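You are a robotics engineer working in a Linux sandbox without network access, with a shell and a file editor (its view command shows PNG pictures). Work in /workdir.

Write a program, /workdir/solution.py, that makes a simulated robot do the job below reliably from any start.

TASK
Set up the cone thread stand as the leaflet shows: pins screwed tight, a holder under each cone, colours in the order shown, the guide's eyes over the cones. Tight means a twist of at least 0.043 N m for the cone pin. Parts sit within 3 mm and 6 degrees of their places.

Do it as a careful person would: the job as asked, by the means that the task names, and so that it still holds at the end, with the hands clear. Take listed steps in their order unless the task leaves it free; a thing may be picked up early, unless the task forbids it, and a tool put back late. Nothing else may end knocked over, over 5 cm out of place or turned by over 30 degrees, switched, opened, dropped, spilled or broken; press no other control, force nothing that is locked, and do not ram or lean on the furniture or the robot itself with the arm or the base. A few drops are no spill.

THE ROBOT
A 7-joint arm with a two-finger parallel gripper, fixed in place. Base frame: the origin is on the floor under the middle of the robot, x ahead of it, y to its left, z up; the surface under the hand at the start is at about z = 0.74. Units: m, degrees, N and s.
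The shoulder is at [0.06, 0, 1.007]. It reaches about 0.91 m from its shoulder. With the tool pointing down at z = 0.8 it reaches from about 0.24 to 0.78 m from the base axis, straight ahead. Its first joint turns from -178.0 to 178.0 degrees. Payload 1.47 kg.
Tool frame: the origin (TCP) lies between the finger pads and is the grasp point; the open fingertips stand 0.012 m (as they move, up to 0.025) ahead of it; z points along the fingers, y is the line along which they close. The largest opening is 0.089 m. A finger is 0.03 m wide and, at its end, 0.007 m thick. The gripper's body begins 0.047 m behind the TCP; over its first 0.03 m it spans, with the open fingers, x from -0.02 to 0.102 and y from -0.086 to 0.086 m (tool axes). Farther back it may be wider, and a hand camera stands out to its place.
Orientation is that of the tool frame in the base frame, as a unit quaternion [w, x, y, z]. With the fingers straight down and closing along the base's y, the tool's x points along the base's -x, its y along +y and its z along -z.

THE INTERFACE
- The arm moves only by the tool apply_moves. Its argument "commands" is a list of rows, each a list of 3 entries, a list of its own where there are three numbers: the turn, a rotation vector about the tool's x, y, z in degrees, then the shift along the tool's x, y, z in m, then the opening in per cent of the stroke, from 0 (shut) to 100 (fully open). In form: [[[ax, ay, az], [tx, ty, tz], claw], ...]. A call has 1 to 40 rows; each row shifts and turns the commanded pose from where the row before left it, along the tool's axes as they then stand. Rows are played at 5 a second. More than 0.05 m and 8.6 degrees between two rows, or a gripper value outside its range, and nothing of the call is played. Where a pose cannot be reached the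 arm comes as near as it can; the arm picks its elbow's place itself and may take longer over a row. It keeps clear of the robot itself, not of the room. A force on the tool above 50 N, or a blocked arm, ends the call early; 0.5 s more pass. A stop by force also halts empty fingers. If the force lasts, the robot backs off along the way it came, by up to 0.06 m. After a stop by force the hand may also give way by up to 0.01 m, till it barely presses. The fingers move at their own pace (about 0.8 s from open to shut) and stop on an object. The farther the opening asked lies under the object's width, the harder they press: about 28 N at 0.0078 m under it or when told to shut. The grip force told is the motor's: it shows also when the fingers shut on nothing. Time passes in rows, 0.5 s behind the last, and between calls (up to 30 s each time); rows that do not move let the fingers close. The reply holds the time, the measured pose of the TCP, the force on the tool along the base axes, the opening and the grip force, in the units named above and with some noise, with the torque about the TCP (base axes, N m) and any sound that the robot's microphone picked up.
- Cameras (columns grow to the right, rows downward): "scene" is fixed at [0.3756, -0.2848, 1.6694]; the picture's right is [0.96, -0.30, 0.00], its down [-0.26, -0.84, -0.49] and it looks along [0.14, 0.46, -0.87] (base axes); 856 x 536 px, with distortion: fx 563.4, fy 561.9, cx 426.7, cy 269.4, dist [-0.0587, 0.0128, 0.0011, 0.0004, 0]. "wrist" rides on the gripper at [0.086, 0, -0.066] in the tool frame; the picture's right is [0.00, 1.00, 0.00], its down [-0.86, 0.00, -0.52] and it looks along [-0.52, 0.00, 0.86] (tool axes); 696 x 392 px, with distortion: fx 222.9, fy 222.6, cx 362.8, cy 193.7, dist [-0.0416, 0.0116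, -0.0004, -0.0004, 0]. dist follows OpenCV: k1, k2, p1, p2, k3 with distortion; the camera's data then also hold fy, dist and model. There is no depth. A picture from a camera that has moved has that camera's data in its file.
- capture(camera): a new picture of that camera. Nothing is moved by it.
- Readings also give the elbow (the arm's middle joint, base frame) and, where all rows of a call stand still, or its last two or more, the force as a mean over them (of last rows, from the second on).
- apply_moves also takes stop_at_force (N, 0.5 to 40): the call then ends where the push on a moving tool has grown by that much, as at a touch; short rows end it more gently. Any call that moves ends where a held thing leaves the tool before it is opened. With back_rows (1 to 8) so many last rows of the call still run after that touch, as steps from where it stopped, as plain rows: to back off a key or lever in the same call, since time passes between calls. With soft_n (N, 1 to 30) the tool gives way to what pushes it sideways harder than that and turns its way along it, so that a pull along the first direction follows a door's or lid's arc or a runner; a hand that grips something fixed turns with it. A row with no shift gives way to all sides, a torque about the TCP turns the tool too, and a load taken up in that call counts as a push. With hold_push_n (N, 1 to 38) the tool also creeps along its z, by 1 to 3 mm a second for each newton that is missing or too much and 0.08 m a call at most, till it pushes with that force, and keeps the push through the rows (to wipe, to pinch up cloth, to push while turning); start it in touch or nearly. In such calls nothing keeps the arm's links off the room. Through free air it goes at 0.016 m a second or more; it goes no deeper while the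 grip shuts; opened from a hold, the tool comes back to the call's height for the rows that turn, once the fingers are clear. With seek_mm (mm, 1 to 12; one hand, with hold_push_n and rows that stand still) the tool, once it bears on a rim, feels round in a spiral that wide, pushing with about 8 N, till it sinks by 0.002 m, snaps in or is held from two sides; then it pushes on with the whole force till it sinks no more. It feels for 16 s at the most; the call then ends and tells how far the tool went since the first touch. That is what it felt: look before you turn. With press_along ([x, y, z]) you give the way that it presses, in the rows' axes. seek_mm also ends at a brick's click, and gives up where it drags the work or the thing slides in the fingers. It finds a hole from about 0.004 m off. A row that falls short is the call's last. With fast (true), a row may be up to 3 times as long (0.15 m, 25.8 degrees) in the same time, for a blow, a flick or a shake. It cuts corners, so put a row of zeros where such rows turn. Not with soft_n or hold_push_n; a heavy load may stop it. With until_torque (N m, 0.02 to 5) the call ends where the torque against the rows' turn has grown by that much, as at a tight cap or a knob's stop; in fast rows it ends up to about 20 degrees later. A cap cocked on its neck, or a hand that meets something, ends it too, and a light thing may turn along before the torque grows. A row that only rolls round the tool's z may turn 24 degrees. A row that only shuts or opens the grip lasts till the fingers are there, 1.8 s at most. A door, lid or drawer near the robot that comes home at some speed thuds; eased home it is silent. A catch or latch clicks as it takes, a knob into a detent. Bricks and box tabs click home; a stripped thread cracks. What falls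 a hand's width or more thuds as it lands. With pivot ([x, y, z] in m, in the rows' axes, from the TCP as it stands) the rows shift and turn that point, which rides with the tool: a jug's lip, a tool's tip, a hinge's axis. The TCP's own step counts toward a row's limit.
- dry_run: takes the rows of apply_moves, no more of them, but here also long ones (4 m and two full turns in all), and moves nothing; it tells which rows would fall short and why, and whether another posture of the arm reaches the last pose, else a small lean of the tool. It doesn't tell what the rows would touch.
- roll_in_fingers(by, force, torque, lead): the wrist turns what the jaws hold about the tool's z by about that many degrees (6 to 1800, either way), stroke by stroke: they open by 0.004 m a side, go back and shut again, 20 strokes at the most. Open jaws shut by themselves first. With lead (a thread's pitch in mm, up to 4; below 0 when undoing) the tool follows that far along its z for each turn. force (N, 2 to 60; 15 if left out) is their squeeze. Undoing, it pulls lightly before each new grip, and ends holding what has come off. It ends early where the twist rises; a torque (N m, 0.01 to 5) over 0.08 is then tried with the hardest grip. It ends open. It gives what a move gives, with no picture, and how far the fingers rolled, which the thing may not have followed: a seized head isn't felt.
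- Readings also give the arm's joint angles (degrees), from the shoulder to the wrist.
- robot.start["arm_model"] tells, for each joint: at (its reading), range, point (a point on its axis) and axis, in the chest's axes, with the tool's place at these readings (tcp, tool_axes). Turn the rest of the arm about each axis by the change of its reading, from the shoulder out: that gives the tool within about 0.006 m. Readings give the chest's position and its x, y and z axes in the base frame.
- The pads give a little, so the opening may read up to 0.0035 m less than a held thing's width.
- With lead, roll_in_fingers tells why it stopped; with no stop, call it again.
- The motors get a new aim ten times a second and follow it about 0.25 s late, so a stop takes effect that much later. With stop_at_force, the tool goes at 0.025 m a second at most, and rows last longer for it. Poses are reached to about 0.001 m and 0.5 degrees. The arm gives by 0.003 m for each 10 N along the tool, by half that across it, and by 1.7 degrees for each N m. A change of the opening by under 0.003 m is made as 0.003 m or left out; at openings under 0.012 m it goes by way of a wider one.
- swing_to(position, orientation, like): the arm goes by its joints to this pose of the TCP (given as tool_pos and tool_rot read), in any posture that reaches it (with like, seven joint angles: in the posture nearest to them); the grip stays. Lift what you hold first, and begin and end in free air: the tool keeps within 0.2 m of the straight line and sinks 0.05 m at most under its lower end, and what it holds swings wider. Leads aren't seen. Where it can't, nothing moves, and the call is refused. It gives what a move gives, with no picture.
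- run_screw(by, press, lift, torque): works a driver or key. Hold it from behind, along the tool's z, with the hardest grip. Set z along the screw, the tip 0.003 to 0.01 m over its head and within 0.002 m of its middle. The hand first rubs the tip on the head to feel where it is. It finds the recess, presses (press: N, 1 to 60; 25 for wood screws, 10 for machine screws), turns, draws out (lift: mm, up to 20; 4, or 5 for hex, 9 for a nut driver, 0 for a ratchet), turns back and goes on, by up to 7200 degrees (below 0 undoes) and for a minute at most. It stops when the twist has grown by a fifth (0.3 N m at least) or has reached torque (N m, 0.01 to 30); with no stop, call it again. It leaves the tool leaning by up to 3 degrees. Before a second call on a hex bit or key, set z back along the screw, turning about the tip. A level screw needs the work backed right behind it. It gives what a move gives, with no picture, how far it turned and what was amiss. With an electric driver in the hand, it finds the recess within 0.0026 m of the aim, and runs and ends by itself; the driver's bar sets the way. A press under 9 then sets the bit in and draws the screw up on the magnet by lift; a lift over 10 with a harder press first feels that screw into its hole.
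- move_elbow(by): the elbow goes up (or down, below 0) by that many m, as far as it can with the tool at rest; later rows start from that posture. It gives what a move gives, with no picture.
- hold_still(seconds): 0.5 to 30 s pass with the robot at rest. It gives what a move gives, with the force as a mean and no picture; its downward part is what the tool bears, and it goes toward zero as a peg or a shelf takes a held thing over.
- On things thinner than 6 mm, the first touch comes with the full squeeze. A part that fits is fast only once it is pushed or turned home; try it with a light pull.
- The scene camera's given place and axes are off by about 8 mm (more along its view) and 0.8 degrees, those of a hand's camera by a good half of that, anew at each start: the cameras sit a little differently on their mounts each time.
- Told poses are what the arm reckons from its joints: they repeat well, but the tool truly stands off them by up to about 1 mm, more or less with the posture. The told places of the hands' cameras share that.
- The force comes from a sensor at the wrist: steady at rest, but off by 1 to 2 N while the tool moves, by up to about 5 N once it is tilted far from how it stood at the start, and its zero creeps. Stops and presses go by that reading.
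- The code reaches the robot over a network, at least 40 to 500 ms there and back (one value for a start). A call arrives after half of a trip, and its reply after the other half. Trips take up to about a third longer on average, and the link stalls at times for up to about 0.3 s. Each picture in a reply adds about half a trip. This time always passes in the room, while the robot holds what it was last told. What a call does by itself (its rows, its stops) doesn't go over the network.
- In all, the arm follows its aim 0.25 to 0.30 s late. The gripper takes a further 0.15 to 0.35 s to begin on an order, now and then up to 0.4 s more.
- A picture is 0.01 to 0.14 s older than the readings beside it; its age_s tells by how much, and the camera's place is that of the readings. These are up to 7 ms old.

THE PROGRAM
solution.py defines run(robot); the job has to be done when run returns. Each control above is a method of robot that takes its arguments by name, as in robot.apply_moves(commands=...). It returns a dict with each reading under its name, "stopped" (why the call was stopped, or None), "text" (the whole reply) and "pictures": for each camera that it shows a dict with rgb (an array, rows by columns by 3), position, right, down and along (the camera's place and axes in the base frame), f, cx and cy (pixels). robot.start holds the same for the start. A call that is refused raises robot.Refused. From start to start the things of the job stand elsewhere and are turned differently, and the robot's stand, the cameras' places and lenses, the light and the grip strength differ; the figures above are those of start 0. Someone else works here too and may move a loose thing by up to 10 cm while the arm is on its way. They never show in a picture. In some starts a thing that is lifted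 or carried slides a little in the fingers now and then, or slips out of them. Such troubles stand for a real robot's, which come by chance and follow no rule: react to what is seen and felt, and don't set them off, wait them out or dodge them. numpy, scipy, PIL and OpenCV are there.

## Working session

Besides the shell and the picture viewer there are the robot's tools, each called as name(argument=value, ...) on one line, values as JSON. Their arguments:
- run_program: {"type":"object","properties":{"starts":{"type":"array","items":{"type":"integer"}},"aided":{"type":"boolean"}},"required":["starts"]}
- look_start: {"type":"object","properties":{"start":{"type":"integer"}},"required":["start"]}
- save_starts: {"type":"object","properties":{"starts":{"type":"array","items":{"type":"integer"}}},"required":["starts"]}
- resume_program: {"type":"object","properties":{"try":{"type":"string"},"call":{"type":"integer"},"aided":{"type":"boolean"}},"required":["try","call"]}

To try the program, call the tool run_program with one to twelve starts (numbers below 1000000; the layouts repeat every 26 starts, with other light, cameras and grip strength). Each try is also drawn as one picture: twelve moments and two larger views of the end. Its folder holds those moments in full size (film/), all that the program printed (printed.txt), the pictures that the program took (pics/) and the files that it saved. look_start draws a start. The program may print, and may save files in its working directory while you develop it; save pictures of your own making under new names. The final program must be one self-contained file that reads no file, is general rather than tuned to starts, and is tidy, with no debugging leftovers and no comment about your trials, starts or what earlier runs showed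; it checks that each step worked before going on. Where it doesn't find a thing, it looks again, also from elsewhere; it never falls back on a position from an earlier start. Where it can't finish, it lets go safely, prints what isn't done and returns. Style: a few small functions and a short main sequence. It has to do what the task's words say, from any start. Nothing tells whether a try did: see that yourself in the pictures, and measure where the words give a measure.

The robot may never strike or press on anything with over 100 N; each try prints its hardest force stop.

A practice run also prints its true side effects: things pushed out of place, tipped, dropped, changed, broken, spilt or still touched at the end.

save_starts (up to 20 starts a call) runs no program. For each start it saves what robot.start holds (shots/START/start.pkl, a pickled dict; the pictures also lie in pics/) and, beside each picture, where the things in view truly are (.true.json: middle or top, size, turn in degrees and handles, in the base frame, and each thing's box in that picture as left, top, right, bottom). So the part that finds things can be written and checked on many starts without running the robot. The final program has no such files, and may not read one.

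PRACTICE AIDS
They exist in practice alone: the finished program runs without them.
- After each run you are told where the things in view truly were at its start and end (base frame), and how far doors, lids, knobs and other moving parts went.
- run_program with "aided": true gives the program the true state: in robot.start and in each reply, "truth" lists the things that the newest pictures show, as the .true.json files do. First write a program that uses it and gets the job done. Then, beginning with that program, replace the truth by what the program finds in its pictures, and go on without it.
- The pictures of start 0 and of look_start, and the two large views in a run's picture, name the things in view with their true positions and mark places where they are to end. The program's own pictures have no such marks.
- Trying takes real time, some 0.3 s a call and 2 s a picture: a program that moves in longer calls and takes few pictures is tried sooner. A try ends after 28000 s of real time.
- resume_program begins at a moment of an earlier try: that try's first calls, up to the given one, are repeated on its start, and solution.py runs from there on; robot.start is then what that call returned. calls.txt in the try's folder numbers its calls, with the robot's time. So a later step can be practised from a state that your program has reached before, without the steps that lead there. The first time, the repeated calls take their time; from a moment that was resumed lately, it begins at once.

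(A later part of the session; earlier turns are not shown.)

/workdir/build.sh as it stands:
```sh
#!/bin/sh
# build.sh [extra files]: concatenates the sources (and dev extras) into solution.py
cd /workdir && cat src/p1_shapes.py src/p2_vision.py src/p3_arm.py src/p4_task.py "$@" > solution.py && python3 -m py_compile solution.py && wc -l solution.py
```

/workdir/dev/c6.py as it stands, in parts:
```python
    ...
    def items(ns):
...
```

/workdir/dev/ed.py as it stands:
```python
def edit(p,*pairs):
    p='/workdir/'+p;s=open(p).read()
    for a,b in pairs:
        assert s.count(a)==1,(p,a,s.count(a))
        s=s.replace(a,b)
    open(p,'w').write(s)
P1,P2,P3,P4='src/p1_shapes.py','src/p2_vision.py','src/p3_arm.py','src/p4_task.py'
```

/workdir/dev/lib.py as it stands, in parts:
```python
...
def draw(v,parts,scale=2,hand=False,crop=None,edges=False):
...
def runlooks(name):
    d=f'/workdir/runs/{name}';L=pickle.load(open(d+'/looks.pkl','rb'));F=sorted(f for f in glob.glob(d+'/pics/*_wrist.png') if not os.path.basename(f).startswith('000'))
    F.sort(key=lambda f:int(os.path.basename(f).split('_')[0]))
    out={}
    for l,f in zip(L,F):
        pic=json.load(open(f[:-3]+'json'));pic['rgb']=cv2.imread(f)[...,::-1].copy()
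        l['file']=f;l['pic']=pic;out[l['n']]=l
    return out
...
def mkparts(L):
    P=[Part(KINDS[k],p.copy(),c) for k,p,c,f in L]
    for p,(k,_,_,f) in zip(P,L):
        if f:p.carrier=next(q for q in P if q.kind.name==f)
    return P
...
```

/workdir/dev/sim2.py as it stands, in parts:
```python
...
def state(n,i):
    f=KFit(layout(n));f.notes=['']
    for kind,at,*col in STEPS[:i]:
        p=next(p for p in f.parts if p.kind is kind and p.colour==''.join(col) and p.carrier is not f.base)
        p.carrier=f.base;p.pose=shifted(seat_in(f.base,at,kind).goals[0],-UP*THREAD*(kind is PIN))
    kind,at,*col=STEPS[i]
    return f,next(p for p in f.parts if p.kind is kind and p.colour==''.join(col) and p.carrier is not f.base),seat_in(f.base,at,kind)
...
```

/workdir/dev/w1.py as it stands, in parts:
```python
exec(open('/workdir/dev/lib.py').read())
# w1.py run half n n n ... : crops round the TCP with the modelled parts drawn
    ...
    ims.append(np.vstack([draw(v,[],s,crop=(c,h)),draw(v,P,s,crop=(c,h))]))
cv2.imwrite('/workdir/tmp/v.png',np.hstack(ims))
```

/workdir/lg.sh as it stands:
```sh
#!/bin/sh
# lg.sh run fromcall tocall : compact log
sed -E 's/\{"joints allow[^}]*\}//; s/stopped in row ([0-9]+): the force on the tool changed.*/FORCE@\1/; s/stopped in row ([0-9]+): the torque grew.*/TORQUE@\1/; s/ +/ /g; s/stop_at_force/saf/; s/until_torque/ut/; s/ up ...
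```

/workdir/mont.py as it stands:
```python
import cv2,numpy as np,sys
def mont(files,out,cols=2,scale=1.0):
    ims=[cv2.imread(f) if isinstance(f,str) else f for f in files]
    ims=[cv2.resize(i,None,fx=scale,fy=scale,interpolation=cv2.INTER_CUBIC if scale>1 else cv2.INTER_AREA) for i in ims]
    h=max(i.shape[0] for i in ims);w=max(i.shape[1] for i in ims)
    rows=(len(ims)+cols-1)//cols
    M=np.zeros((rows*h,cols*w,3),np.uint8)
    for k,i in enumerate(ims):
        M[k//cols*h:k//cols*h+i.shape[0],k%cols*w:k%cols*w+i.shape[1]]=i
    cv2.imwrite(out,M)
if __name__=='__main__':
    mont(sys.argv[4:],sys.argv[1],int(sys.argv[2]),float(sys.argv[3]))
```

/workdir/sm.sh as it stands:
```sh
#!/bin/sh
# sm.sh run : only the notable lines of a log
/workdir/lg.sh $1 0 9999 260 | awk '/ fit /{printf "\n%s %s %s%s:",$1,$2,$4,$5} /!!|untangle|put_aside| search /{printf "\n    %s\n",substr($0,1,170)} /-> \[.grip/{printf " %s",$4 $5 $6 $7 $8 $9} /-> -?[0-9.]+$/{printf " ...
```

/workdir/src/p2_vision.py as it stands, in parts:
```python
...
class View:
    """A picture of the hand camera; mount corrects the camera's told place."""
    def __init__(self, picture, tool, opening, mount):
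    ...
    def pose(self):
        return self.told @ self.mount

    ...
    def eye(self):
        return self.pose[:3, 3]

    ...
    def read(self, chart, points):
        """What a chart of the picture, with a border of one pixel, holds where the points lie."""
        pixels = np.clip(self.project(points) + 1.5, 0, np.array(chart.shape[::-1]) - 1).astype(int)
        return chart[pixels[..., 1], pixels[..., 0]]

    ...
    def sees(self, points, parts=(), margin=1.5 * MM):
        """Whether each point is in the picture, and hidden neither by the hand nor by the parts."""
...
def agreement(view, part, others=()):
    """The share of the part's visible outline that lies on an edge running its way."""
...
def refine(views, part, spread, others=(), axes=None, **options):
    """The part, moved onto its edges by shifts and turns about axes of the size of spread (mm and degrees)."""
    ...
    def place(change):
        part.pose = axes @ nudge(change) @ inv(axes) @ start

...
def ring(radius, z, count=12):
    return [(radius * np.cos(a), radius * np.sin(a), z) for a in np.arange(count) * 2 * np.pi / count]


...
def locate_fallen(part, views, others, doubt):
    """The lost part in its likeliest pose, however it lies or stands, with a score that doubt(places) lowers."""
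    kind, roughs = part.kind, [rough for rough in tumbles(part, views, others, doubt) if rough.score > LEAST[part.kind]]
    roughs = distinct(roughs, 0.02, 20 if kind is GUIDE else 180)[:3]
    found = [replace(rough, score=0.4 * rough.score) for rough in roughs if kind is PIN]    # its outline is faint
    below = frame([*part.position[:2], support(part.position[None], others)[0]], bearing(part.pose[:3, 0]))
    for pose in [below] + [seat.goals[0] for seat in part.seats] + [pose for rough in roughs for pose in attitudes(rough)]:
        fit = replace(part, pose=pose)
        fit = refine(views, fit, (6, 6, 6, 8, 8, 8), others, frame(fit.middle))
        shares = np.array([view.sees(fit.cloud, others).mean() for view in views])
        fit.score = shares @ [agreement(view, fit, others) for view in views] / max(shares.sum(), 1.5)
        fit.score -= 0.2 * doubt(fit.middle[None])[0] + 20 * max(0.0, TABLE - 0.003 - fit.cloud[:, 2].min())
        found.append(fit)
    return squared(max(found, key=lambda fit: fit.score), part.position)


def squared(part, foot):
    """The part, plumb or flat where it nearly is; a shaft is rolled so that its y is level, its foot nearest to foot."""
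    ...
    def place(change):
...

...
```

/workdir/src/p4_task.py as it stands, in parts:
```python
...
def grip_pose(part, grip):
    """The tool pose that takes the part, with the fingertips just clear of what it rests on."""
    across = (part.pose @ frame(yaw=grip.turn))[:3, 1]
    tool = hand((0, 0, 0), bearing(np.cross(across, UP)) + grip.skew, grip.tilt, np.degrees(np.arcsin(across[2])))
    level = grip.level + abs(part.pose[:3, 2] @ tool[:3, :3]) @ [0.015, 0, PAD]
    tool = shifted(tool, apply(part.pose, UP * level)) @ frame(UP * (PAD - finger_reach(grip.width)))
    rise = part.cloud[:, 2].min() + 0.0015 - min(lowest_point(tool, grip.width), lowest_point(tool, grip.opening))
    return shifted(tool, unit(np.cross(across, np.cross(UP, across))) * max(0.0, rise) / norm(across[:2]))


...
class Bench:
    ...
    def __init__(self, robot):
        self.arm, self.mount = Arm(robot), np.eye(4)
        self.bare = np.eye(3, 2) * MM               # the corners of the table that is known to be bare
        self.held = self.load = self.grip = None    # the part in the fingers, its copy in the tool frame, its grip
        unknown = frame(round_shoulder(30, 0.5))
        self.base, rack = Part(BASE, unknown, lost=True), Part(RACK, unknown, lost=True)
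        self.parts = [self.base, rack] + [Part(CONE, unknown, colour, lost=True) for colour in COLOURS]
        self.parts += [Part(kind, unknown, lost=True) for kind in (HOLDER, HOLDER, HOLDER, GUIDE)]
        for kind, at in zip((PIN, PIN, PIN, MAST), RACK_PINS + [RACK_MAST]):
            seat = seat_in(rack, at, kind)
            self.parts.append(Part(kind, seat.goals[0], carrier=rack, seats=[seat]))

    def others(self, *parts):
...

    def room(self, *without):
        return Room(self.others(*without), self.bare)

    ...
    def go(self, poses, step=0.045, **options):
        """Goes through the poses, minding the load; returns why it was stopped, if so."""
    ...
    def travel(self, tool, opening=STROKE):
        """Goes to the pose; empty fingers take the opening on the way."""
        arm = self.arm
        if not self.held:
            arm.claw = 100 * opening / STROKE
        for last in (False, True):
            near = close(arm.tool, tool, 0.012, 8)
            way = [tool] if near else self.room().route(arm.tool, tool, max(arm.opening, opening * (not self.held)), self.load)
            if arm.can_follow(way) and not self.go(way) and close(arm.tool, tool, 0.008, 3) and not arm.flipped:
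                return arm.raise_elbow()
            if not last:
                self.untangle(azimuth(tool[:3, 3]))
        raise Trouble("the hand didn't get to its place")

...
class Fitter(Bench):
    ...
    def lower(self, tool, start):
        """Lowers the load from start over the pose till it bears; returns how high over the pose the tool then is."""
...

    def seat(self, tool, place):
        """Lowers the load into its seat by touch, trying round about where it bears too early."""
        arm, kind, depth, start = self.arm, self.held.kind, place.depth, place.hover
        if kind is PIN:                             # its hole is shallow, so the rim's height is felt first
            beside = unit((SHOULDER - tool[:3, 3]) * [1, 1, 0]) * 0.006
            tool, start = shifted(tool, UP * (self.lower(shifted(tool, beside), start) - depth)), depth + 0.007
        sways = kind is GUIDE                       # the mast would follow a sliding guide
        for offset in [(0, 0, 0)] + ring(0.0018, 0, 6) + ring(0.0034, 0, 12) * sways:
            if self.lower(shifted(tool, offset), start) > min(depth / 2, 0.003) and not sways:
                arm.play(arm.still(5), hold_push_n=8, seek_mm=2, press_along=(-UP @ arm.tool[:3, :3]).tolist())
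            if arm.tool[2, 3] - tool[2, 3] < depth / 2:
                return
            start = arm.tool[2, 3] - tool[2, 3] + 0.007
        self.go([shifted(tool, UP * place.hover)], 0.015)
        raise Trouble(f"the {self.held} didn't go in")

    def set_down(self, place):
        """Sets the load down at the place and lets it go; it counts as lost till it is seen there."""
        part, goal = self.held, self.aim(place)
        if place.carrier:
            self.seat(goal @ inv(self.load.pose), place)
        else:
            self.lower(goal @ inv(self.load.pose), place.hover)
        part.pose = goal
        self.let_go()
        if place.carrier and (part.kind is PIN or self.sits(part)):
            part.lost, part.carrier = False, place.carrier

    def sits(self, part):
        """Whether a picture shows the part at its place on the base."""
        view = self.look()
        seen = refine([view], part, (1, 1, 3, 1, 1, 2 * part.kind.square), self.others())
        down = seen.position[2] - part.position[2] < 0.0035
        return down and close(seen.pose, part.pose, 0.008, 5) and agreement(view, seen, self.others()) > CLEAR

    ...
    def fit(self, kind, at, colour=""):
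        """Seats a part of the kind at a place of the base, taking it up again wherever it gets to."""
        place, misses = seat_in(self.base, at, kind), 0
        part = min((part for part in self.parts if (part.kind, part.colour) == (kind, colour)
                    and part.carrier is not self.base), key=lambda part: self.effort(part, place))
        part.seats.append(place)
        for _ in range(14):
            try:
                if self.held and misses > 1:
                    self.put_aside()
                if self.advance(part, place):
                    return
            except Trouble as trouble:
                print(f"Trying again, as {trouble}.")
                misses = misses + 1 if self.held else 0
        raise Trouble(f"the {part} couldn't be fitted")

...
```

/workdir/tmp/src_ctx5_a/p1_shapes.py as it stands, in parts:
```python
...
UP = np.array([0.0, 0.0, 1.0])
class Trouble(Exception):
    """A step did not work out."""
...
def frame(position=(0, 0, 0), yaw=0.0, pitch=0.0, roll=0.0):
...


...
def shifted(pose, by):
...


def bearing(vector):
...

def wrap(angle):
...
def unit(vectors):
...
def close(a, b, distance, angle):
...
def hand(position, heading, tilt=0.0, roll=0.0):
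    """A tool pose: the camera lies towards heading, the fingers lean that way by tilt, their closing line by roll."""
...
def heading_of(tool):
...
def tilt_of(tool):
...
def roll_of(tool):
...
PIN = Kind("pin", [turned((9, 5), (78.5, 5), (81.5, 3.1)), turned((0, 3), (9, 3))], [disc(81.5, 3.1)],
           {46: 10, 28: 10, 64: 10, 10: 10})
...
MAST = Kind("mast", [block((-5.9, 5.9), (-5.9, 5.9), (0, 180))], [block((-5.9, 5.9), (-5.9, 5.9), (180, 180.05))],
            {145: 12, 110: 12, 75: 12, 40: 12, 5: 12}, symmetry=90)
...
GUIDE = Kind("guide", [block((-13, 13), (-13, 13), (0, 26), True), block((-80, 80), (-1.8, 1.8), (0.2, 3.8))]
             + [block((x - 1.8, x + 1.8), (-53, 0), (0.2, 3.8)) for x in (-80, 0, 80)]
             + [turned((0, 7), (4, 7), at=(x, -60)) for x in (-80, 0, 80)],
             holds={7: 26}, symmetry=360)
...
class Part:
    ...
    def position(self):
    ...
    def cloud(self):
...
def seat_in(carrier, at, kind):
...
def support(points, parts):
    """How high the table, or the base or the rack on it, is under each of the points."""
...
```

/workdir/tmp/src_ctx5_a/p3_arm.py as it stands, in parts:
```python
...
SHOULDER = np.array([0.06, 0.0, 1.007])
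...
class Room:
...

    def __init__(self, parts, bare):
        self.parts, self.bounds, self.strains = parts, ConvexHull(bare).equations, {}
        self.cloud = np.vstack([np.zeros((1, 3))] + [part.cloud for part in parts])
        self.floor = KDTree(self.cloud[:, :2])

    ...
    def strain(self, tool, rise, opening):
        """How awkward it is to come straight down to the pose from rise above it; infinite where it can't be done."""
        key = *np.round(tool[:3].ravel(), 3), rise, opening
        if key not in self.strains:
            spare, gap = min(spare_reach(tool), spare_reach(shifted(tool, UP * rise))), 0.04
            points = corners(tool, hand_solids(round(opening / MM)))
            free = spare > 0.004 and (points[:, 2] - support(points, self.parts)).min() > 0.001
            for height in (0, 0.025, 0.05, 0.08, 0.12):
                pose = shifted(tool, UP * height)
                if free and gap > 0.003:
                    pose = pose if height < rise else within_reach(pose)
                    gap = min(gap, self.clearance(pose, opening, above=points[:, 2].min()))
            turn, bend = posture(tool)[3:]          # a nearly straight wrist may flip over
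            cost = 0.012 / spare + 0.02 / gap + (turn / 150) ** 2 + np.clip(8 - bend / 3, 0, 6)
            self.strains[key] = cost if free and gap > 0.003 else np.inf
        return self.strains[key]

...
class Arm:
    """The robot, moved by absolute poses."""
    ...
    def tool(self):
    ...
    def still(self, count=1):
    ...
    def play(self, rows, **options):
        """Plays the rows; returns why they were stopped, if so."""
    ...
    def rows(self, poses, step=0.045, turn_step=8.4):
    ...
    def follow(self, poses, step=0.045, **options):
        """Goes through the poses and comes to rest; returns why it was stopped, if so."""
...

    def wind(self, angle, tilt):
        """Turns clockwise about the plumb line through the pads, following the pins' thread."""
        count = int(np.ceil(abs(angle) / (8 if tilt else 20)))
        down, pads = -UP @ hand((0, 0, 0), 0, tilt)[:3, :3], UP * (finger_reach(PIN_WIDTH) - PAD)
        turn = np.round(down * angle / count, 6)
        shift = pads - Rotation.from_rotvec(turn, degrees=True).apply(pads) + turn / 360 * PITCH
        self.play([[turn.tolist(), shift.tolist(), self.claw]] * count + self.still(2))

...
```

```bash
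cd /workdir && cat > dev/f2.py <<'E'
exec(open('/workdir/dev/lib.py').read())
np.set_printoptions(precision=1,suppress=True,linewidth=200)
ims=[]
for name in sys.argv[1:]:
  L=runlooks(name)
  for n,l in L.items():
    if l['load']:continue
    P=mkparts(l['parts'])
    for part,x in zip(P,l['lost']):
        if x or part.carrier or (part.plumb and part.kind is not MAST) or norm(part.middle-l['tool'][:3,3])>.14:continue
        v=View(l['pic'],l['tool'],l['opening'],l['mount']);O=[p for p,x in zip(P,l['lost']) if not x and p is not part]
        gap=(part.cloud[:,2]-support(part.cloud,O)).min();part.pose=shifted(part.pose,-UP*gap)
        mid=frame(part.middle,bearing(part.pose[:3,2]));out=[]
        for side,turn in product((0,-.008,.008),(0,180) if part.kind is PIN else (0,)):
            p=replace(part,pose=mid@frame((0,side,0),turn)@inv(mid)@part.pose)
            f=refine([v],p,(6,6,0,0,0,8),O,mid);f.score=agreement(v,f,O);out.append(f)
        b=max(out,key=lambda f:f.score);T=[(t['centre'],t['yaw']) for t in l['truth'] or [] if norm(t['centre']-part.middle)<.04]
        print(name,n,part,f'gap {gap*1e3:.1f} ag0 {agreement(v,part,O):.2f} seen {v.sees(part.cloud,O).mean():.2f}',[round(float(f.score),2) for f in out],part.middle*1e3,'->',b.middle*1e3,round(wrap(bearing(b.pose[:3,2])-bearing(part.pose[:3,2]))),T)
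        ims.append(draw(v,[b],3,crop=(part.middle,65)))
ims+=[ims[0]*0]*(-len(ims)%5)
cv2.imwrite('/workdir/tmp/v.png',np.vstack([np.hstack(ims[i:i+5]) for i in range(0,len(ims),5)]))
E
python3 dev/f2.py 026_start6 027_start3 024_start6
```

```text
026_start6 59 pin gap 2.1 ag0 0.35 seen 0.80 [0.58, 0.5, 0.33, 0.31, 0.39, 0.35] [203.9 395.6 763. ] -> [204.2 397.5 763. ] 0 [([0.203, 0.397, 0.763], 17.0)]
026_start6 289 pin gap 1.9 ag0 0.54 seen 0.88 [0.55, 0.44, 0.3, 0.33, 0.28, 0.35] [273. 527. 763.] -> [273.7 527.5 763. ] -1 [([0.271, 0.528, 0.763], -122.0)]
026_start6 463 holder gap 0.5 ag0 0.00 seen 1.00 [0.8, 0.66, 0.1] [383.6 558.5 759.1] -> [385.5 559.1 759.1] 0 [([0.383, 0.558, 0.76], -80.0)]
026_start6 529 cream cone gap 0.9 ag0 0.83 seen 1.00 [0.83, 0.29, 0.44] [368.3 355.1 764.4] -> [368.1 354.9 764.4] 0 [([0.366, 0.355, 0.764], 160.0)]
026_start6 591 purple cone gap -0.6 ag0 0.57 seen 1.00 [0.78, 0.77, 0.47] [446.9 303.6 765.3] -> [445.7 303.9 765.3] 0 [([0.446, 0.304, 0.764], -95.0)]
026_start6 652 orange cone gap -0.1 ag0 0.71 seen 1.00 [0.92, 0.48, 0.55] [384.3 306.1 764.9] -> [384.3 305.3 764.9] 0 [([0.383, 0.307, 0.764], -172.0)]
026_start6 832 mast gap 2.1 ag0 0.25 seen 1.00 [0.38, 0.38, 0.05] [280.2 576.  830. ] -> [287.  567.6 830. ] 0 [([0.282, 0.563, 0.83], -48.0)]
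026_start6 876 guide gap 1.4 ag0 0.48 seen 0.91 [0.53, 0.22, 0.19] [194.7 492.  753.1] -> [195.3 492.1 753.1] 0 [([0.194, 0.492, 0.78], 37.0)]
027_start3 172 pin gap 1.6 ag0 0.39 seen 0.80 [0.62, 0.62, 0.25, 0.22, 0.22, 0.3] [537.1 272.5 763. ] -> [536.9 272.9 763. ] 176 []
027_start3 192 pin gap -0.3 ag0 0.44 seen 0.80 [0.52, 0.41, 0.41, 0.41, 0.4, 0.39] [549.4 262.7 763. ] -> [548.3 262.  763. ] 2 []
024_start6 44 pin gap 1.1 ag0 0.07 seen 0.82 [0.29, 0.26, 0.33, 0.31, 0.41, 0.37] [179.7 394.  763. ] -> [186.2 393.5 763. ] 3 [([0.179, 0.395, 0.763], -14.0)]
```

View /workdir/tmp/v.png

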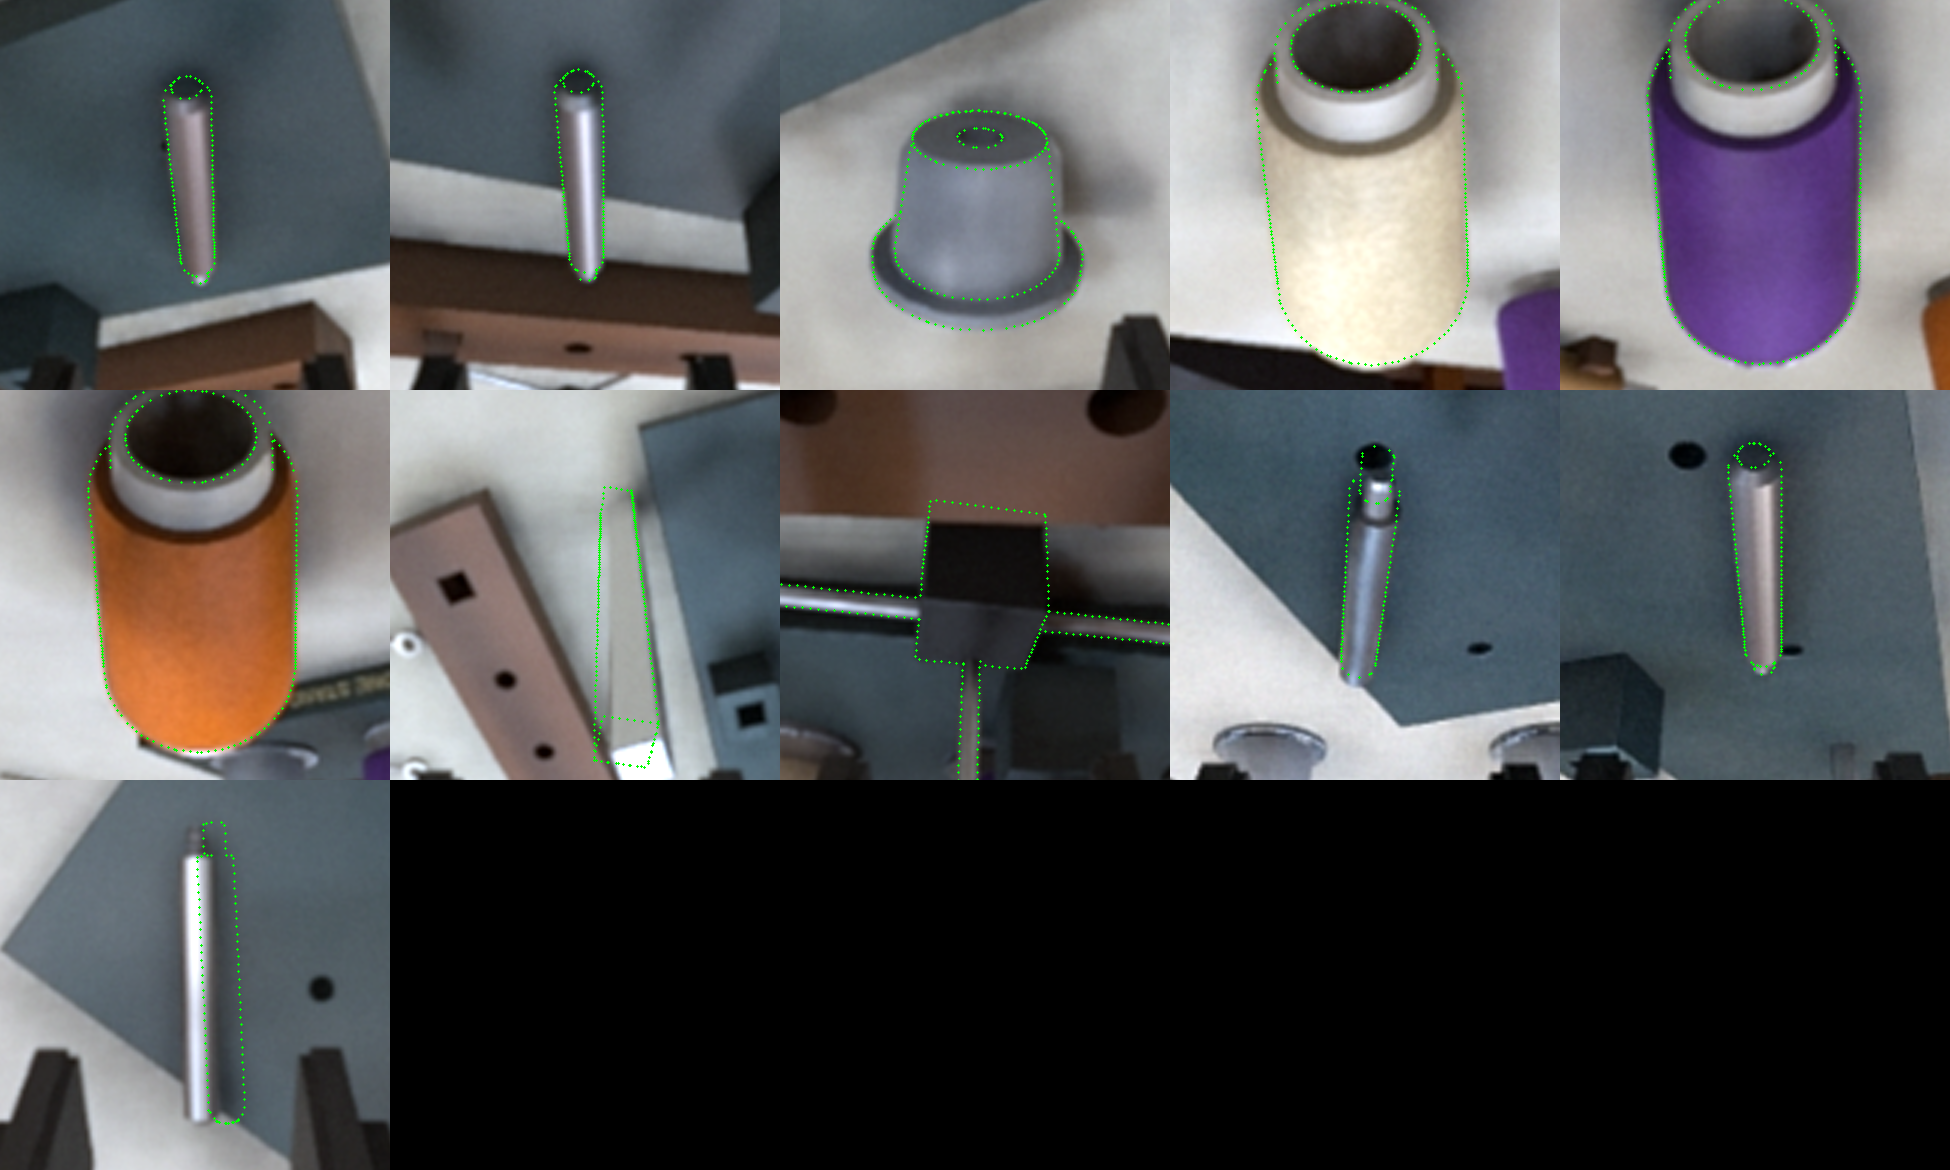

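```bash
cd /workdir && cat > tmp/e.py <<'E'
exec(open('/workdir/dev/ed.py').read())
edit(P2,("""    return squared(max(found, key=lambda fit: fit.score), part.position)
""","""    best = squared(max(found, key=lambda fit: fit.score), part.position)
    gap = (best.cloud[:, 2] - support(best.cloud, others)).min()
    return best if best.plumb or abs(gap) > 0.005 else replace(best, pose=shifted(best.pose, -UP * gap))
"""))
edit(P3,("""    def __init__(self, parts, bare):
        self.parts, self.bounds, self.strains = parts, ConvexHull(bare).equations, {}
""","""    def __init__(self, parts, bare, mishaps=()):
        self.parts, self.bounds, self.mishaps, self.strains = parts, ConvexHull(bare).equations, mishaps, {}
"""),
("""            self.strains[key] = cost if""","""            cost += 3 * sum(close(tool, pose, 0.1, 10) for pose in self.mishaps)
            self.strains[key] = cost if"""))
edit(P4,("+ 0.0015 - min(lowest","+ 0.0012 - min(lowest"),
("""        unknown = frame(""","""        self.target, self.mishaps = np.eye(4), []   # where the hand went last, and where things have gone wrong
        unknown = frame("""),
("self.others(*without), self.bare)","self.others(*without), self.bare, self.mishaps)"),
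("""        arm = self.arm
        if not self.held:
            arm.claw""","""        arm, self.target = self.arm, tool
        if not self.held:
            arm.claw"""),
("place, misses = seat_in(self.base, at, kind), 0","place, misses, self.mishaps = seat_in(self.base, at, kind), 0, []"),
("""                misses = misses + 1 if""","""                self.mishaps.append(self.target)
                misses = misses + 1 if"""),
("part.position[2] < 0.0035","part.position[2] < 0.006"),
("close(seen.pose, part.pose, 0.008, 5)","close(seen.pose, part.pose, 0.01, 5)"))
E
python3 tmp/e.py; ./lg.sh 027_start8 346 356 170 | grep -v 'review\|lower'; grep -n '' runs/027_start8/calls.txt | sed -n '345,356p' | cut -c1-120
```

```text
 698.5 #346 . 1 [456.7 46.9 776. ] h-0.0 t-0.1 F [ 0.8 0.5 -0.3] M-0.010 w38.7 g28 J0,8,6,144,-1,28,7 e5 
 701.0 #347 . 5 [457.2 47.3 806. ] h-0.0 t-0.3 F [ 0.5 0.4 -0.4] M0.000 w38.7 g28 J0,4,6,143,-0,34,7 e3 
 702.7 #347 set_down place[550.9 269.8 758. ]
 702.7 #347 aim place[550.9 269.8 758. ]
 702.7 #349 . 18 [550. 269.6 884.1] h-27.3 t-0.1 F [ 0.5 0.7 -0.4] M0.000 w38.7 g28 J22,22,8,103,-4,56,58 e12 
 708.0 #350 check_load
 708.0 #350 -> load moved [-0.1 -0.8 -0. ] lean 0.2 y0.8 [0.84, 0.83, 0.83, 0.83, 0.14, 0.14, 0.0, 0.0, 0.0, 0.0] [] est mid [550.6 268.5 865.2]
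 708.0 #350 confirm base[561.1 253.8 740. ] y-147.4
 708.0 #350 -> base[560.8 254.5 740. ] y-147.4 0.89
 708.0 #350 -> [550.6 270.5 758. ] h152.6 t180.0 cpu1.2
 708.0 #350 seat [550.1 271.6 794. ] h-27.4 t-0.1 place[550.6 270.5 758. ]
 708.0 #351 . 4 [549.7 271.9 883.5] h-27.2 t-0.0 F [ 0.6 0.5 -0.5] M-0.010 w38.7 g27 J22,22,8,103,-4,56,59 e12 
 710.4 #352 . 3 {'saf': 4} [550.4 270.8 881. ] h-27.7 t-0.3 F [ 0.5 0.6 -0.4] M0.000 w38.7 g28 J22,22,8,102,-4,56,59 e12 
 711.8 #353 . 34 {'saf': 4} [550.9 271.4 863. ] h-27.7 t-0.3 F [0.3 0.4 0.2] M0.000 w38.7 g28 J22,24,8,103,-4,54,59 e13 FORCE@8
 714.1 #353 -> 69.0
 714.1 #354 . 5 {'seek_mm': 2} [549.8 271.1 793.4] h-28.8 t-0.0 F [2.7 3.2 5.4] M0.010 w37.8 g25 J23,30,6,106,-4,44,60 e13 {'the tool went since the first touch': [0.0, -
 737.9 #354 let_go
 737.9 #355 . 1 [549.8 271.1 793.4] h-28.8 t-0.1 F [ 0.6 0.6 -0.4] M-0.010 w66.6 g0 J23,30,6,107,-4,44,60 e13 
 739.8 #356 . 4 [546.1 270.6 843. ] h-27.8 t0.1 F [ 0.4 0.5 -0.5] M-0.010 w66.6 g0 J23,25,7,106,-4,50,60 e12 
 741.4 #356 sits holder[550.6 270.5 758. ] y-27.4 LOST
345:345 698.7 s capture
346:346 701.0 s apply_moves
347:347 702.7 s apply_moves
348:348 703.6 s dry_run
349:349 708.0 s apply_moves
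350:350 708.2 s capture
351:351 710.4 s apply_moves
352:352 711.8 s apply_moves
353:353 714.1 s apply_moves
354:354 737.9 s apply_moves
355:355 739.8 s apply_moves
356:356 741.4 s apply_moves
```

```bash
cd /workdir && cat > dev/e_soft.py <<'E'

def run(robot):
    np.set_printoptions(precision=1,suppress=True,linewidth=250)
    arm=Arm(robot);arm.claw=0.0;seat=hand((.5503,.2710,.794),-27.4);L=open('log.txt','w')
    def say(*a):
        t=arm.tool;print(f"{arm.state['t']:.0f}",*a,(t[:3,3]-seat[:3,3])*1e3,f'h{heading_of(t):.1f} t{tilt_of(t):.1f} r{roll_of(t):.1f}',np.array(arm.state['ft_force']),f'w{arm.opening*1e3:.1f}',(arm.state['stopped'] or '')[:50],file=L,flush=True)
    def down(): return (-UP@arm.tool[:3,:3]).tolist()
    for mode,opts in (('softpush',dict(hold_push_n=6,soft_n=1)),('softpush2',dict(hold_push_n=8,soft_n=2))):
      for off in [(0,0,0)]+ring(.0015,0,3)+ring(.0025,0,4):
        t=shifted(seat,off)
        arm.follow([shifted(t,UP*.08)],.015);arm.follow([shifted(t,UP*.077)]);arm.follow([shifted(t,UP*.06)],.003,stop_at_force=4);say(mode,np.array(off)*1e3,'touch')
        try:
            for i in range(2):
                if arm.tool[2,3]-seat[2,3]>.003:arm.play(arm.still(40),press_along=down(),**opts);say('   push')
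        except robot.Refused as e:print(e,file=L);break
        arm.play(arm.rows([shifted(arm.tool,UP*(seat[2,3]+.08-arm.tool[2,3]))],.005)+arm.still(2),soft_n=1.5);say('   up')
        if arm.opening<.03:return
E
./build.sh dev/e_soft.py
```

```text
1473 solution.py
```

resume_program(try="027_start8", call=351)

```text
start 8: the program ran to its end; ended at 1056 s after 88 calls; force stops 0; side effects: cone holder1 is still touched; picture: runs/028_start8/film.png
truly, at the start (base frame, m): cone stand base middle [0.562, 0.254, 0.764], turned -147.0 degrees; cone holder middle [0.559, 0.056, 0.757], turned 145.0 degrees; thread cone middle [0.695, -0.015, 0.79], turned -105.0 degrees; cone holder middle [0.459, 0.047, 0.757], turned 118.0 degrees; thread cone middle [0.389, 0.472, 0.79], turned 132.0 degrees; cone holder middle [0.356, 0.162, 0.757], turned 92.0 degrees; thread cone middle [0.675, 0.078, 0.79], turned -102.0 degrees; square mast middle [0.6, 0.475, 0.834], turned -90.0 degrees; thread guide middle [0.649, 0.622, 0.753], turned -165.0 degrees; cone pin middle [0.46, 0.475, 0.784], turned -90.0 degrees; cone pin middle [0.505, 0.475, 0.784], turned -90.0 degrees; cone pin middle [0.55, 0.475, 0.784], turned -90.0 degrees
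truly, at the end (base frame, m): cone stand base middle [0.562, 0.255, 0.764], turned -147.0 degrees; cone holder middle [0.619, 0.313, 0.775], turned -139.0 degrees; cone holder middle [0.552, 0.27, 0.846], turned 81.0 degrees; thread cone middle [0.389, 0.472, 0.79], turned 132.0 degrees; cone holder middle [0.356, 0.162, 0.757], turned 92.0 degrees; square mast middle [0.6, 0.475, 0.834], turned -90.0 degrees; thread guide middle [0.649, 0.622, 0.753], turned -165.0 degrees; cone pin middle [0.619, 0.314, 0.79], turned -72.0 degrees; cone pin middle [0.552, 0.271, 0.79], turned -88.0 degrees; cone pin middle [0.484, 0.228, 0.79], turned -72.0 degrees; cone stand leaflet middle [0.879, 0.325, 0.873], turned -89.0 degrees; plain roller middle [0.51, -0.11, 0.758], turned -90.0 degrees
truly, parts that move: pink mailer right inner wall turns from 90 (shut) to 0 (open) degrees: 0 at the start, 0 to 0 on the way, 0 at the end
```

```bash
cd /workdir && cat runs/028_start8/log.txt | sed 's/  */ /g; s/stopped in row//' | cut -c1-130
```

```text
715 softpush [0. 0. 0.] touch [-0.5 0. 68.7] h-27.2 t-0.0 r0.1 [ 0.6 0.7 -0.2] w38.7  5: the force on the tool changed by
724 push [-0.9 1.2 0.3] h-27.1 t0.2 r-0.2 [-1.5 0.4 6.1] w38.4 
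728 up [ 1.9 1.7 72.1] h-27.2 t-0.3 r-0.9 [ 0.7 0.7 -0.4] w38.4 
732 softpush [1.5 0. 0. ] touch [ 1.3 0.7 70.5] h-27.2 t-0.0 r0.1 [0.6 0.6 0.1] w38.4  5: the force on the tool changed by
741 push [-0.8 -0.2 61.8] h-27.5 t1.0 r1.3 [0.4 1.6 4.9] w38.4 
750 push [-1.1 -0.2 59.3] h-27.5 t1.0 r1.4 [0.6 1.7 4.9] w38.4 
752 up [-0.9 -1. 72.6] h-27.5 t0.7 r1.0 [ 0.6 0.6 -0.3] w38.4 
756 softpush [-0.7 1.3 0. ] touch [-0.3 1. 69.2] h-27.3 t0.1 r0.2 [ 0.7 0.1 -0.3] w38.4  5: the force on the tool changed by
765 push [-0.7 0.7 0.3] h-27.4 t0.4 r0.3 [1.2 1.2 5.1] w38.4 
770 up [-1.5 0.4 72. ] h-27.4 t0.5 r1.3 [ 0.8 0.5 -0.4] w38.4 
774 softpush [-0.8 -1.3 0. ] touch [-0.3 -0.6 69.6] h-27.4 t0.2 r-0.1 [0.5 0.7 0.3] w38.1  5: the force on the tool changed by
783 push [-0.9 1. 0.3] h-27.4 t0.4 r0.1 [1.2 0.9 5.4] w38.1 
787 up [-2.5 0.7 71.8] h-27.4 t0.3 r0.8 [ 1. 0.6 -0.3] w38.1 
791 softpush [2.5 0. 0. ] touch [ 3.3 -0.4 72.3] h-27.4 t-0.2 r0.1 [0.3 0.2 0.2] w38.1  4: the force on the tool changed by
800 push [ 3.2 -1.7 68.6] h-27.2 t-0.2 r-0.5 [-0.9 -0.3 6.6] w37.8 
809 push [ 2. -1.9 67.5] h-27.5 t-0.1 r0.2 [-0.5 1. 5.8] w37.8 
811 up [ 2.9 -1.9 71.4] h-27.7 t-0.1 r-0.0 [ 0.4 0.6 -0.5] w37.8 
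815 softpush [0. 2.5 0. ] touch [ 0.2 2.6 73.4] h-27.7 t-0.1 r-0.0 [0.5 0.4 0.3] w37.8  4: the force on the tool changed by
824 push [ 0.3 2.9 73.1] h-27.7 t0.9 r-0.6 [0.9 0.5 5.7] w37.8 
832 push [ 0.6 0.3 64.1] h-27.7 t0.8 r-1.0 [-2.5 -1.9 8.6] w37.8 
834 up [ 3.5 2.2 71.3] h-27.7 t0.7 r-0.9 [-2.1 -1.2 2.3] w37.8 
838 softpush [-2.5 0. 0. ] touch [-1.8 0.2 71.7] h-27.5 t0.1 r-0.1 [ 0.9 0. -0.2] w37.8  5: the force on the tool changed by
847 push [-1.3 0.8 50.3] h-27.7 t1.1 r0.0 [0.1 2.6 2.3] w37.8 
856 push [-1.3 1.7 -0.2] h-27.7 t1.3 r-0.1 [0.5 0. 5.6] w37.8 
861 up [-0.6 2.1 70.9] h-27.3 t-0.2 r-1.6 [ 0.8 0.7 -0.4] w37.8 
865 softpush [-0. -2.5 0. ] touch [ 0.3 -1.3 70.6] h-27.2 t0.2 r0.1 [0.4 0.4 0.2] w37.8  5: the force on the tool changed by
874 push [-1.5 0.5 44.8] h-27.8 t0.2 r0.1 [ 1.2 1.4 -0.4] w37.8 
882 push [-1.2 0.7 -0.2] h-27.8 t0.1 r-0.1 [0.9 0.5 5.1] w37.8 
887 up [ 1.6 2.2 70.4] h-27.8 t-0.6 r-1.1 [ 0.6 0.3 -0.4] w37.8 
891 softpush2 [0. 0. 0.] touch [-0.3 -0.1 69.1] h-27.8 t0.0 r0.4 [0.5 1. 0.1] w37.8  5: the force on the tool changed by
900 push [-0.7 0.4 -0.3] h-27.4 t-0.1 r0.2 [1.3 2.2 5.8] w37.8 
905 up [ 1.3 3.5 70.2] h-27.7 t0.2 r-2.3 [0.3 0.3 1.9] w37.1 
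909 softpush2 [1.5 0. 0. ] touch [-0.1 0.5 69.4] h-27.2 t0.2 r0.1 [ 0. 0.4 -0.3] w37.1  5: the force on the tool changed by
918 push [-1. 0.6 13. ] h-27.1 t-0.3 r-0.3 [ 0.8 1.1 -0.7] w37.1 
927 push [-0.2 1. -0.4] h-27.1 t-0.3 r-0.3 [-0.2 0.4 8.7] w37.8 
931 up [ 0.5 0.6 70.4] h-27.8 t-0.8 r3.6 [-2. -1.6 5.9] w37.1 
936 softpush2 [-0.7 1.3 0. ] touch [-0.5 1.5 68.4] h-27.4 t-0.0 r-0.4 [ 0.6 0.2 -0.3] w37.1  6: the force on the tool changed by
944 push [-0.7 1.2 -0.6] h-27.4 t0.2 r0.1 [-1.1 -0.4 8.7] w37.1 
949 up [ 1.1 2. 69.7] h-27.9 t-0.8 r0.0 [-0.3 0. 1.9] w37.1 
954 softpush2 [-0.8 -1.3 0. ] touch [ 0.2 -0.2 69.2] h-27.4 t-0.2 r0.1 [0.8 0.6 0. ] w37.1  5: the force on the tool changed by
962 push [-0.7 0.7 -0.4] h-27.4 t0.4 r-0.0 [-0.9 0.5 7.5] w37.1 
967 up [ 2.6 3.3 70.9] h-27.6 t0.9 r-2.0 [-1.5 -0.7 4.4] w37.1 
971 softpush2 [2.5 0. 0. ] touch [ 2.7 -0.2 71.2] h-27.5 t-0.2 r0.1 [ 0.4 0.5 -0.3] w37.1  4: the force on the tool changed by
980 push [-0.1 1. -0.7] h-27.3 t-0.6 r-0.0 [-1.8 -0.5 7.9] w37.1 
984 up [ 3.9 2.3 71.1] h-27.1 t-1.7 r-0.8 [0. 0. 5.3] w37.1 
989 softpush2 [0. 2.5 0. ] touch [ 0.2 3.1 69.2] h-27.1 t0.1 r-0.3 [ 0.3 0.1 -0.5] w37.1  5: the force on the tool changed by
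998 push [-0.9 0.6 10.6] h-27.2 t-0.4 r-0.1 [ 2.1 1.1 -0.2] w37.1 
1006 push [-0.5 0.5 -1.1] h-27.2 t-0.4 r0.3 [1.2 0.5 7. ] w37.8 
1011 up [-0.7 0.8 70.3] h-27.1 t-0.8 r0.4 [ 0.9 0.4 -0.5] w37.8 
1016 softpush2 [-2.5 0. 0. ] touch [-1.5 0.4 67.6] h-27.4 t0.2 r0.2 [ 3.5 1.9 -1.5] w37.8  6: the force on the tool changed by
1024 push [-0.5 0.9 -1.2] h-27.4 t0.2 r0.2 [2.1 1.5 6. ] w37.8 
1029 up [-0.2 -0.9 70.8] h-27.9 t-1.0 r0.3 [ 0.8 0.6 -0.7] w37.8 
1033 softpush2 [-0. -2.5 0. ] touch [ 0.2 -2. 70.4] h-27.7 t0.2 r0.1 [ 0.4 1. -0.3] w37.8  5: the force on the tool changed by
1042 push [-0.9 0. 67.7] h-27.5 t0.1 r0.4 [-0.6 1.8 7.3] w37.8 
1051 push [-0.8 0.7 -1.3] h-27.5 t0.9 r-0.0 [0.4 1.3 6.8] w37.8 
1055 up [-1.5 0.2 70. ] h-26.9 t1.5 r1.0 [ 1. 0.5 -0.7] w37.8 
```

```bash
cd /workdir && python3 - <<'E'
import re
p='/workdir/src/p4_task.py';s=open(p).read()
a=s.index('    def seat(self');b=s.index('    def set_down')
s=s[:a]+'''    def seat(self, tool, place):
        """Lowers the load into its seat by touch, trying round about where it bears too early."""
        arm, kind, depth, start = self.arm, self.held.kind, place.depth, place.hover
        if kind is PIN:                             # its hole is shallow, so the rim's height is felt first
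            beside = shifted(tool, unit((SHOULDER - tool[:3, 3]) * [1, 1, 0]) * 0.006)
            tool, start = shifted(tool, UP * (self.lower(beside, start + 0.008) - depth)), depth + 0.007
        sways, rim = kind is GUIDE, depth - 0.0015  # the mast would follow a guide that slides on it
        for offset in [(0, 0, 0)] + ring(0.0018, 0, 6) + ring(0.0034, 0, 12) * sways:
            if self.lower(shifted(tool, offset), start) > rim and not sways:
                arm.press(5, seek_mm=2)
            for _ in range(3):
                if 0.003 < arm.tool[2, 3] - tool[2, 3] < rim:
                    arm.press(40, soft_n=2)
            if arm.tool[2, 3] - tool[2, 3] < depth / 2:
                return
            start = arm.tool[2, 3] - tool[2, 3] + 0.007
        self.go([shifted(tool, UP * place.hover)], 0.015)
        raise Trouble(f"the {self.held} didn't go in")

'''+s[b:]
open(p,'w').write(s)
exec(open('/workdir/dev/ed.py').read())
edit(P3,('''    def wind(self''','''    def press(self, count, **options):
        """Pushes gently down for so many rows."""
        self.play(self.still(count), hold_push_n=8, press_along=(-UP @ self.tool[:3, :3]).tolist(), **options)

    def wind(self'''))
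E
sed -i 's|/seek_mm/{printf "s"}|/seek_mm/{printf "s"} /soft_n/{printf "p"}|' sm.sh; ./build.sh dev/hook.py
```

```text
1542 solution.py
```

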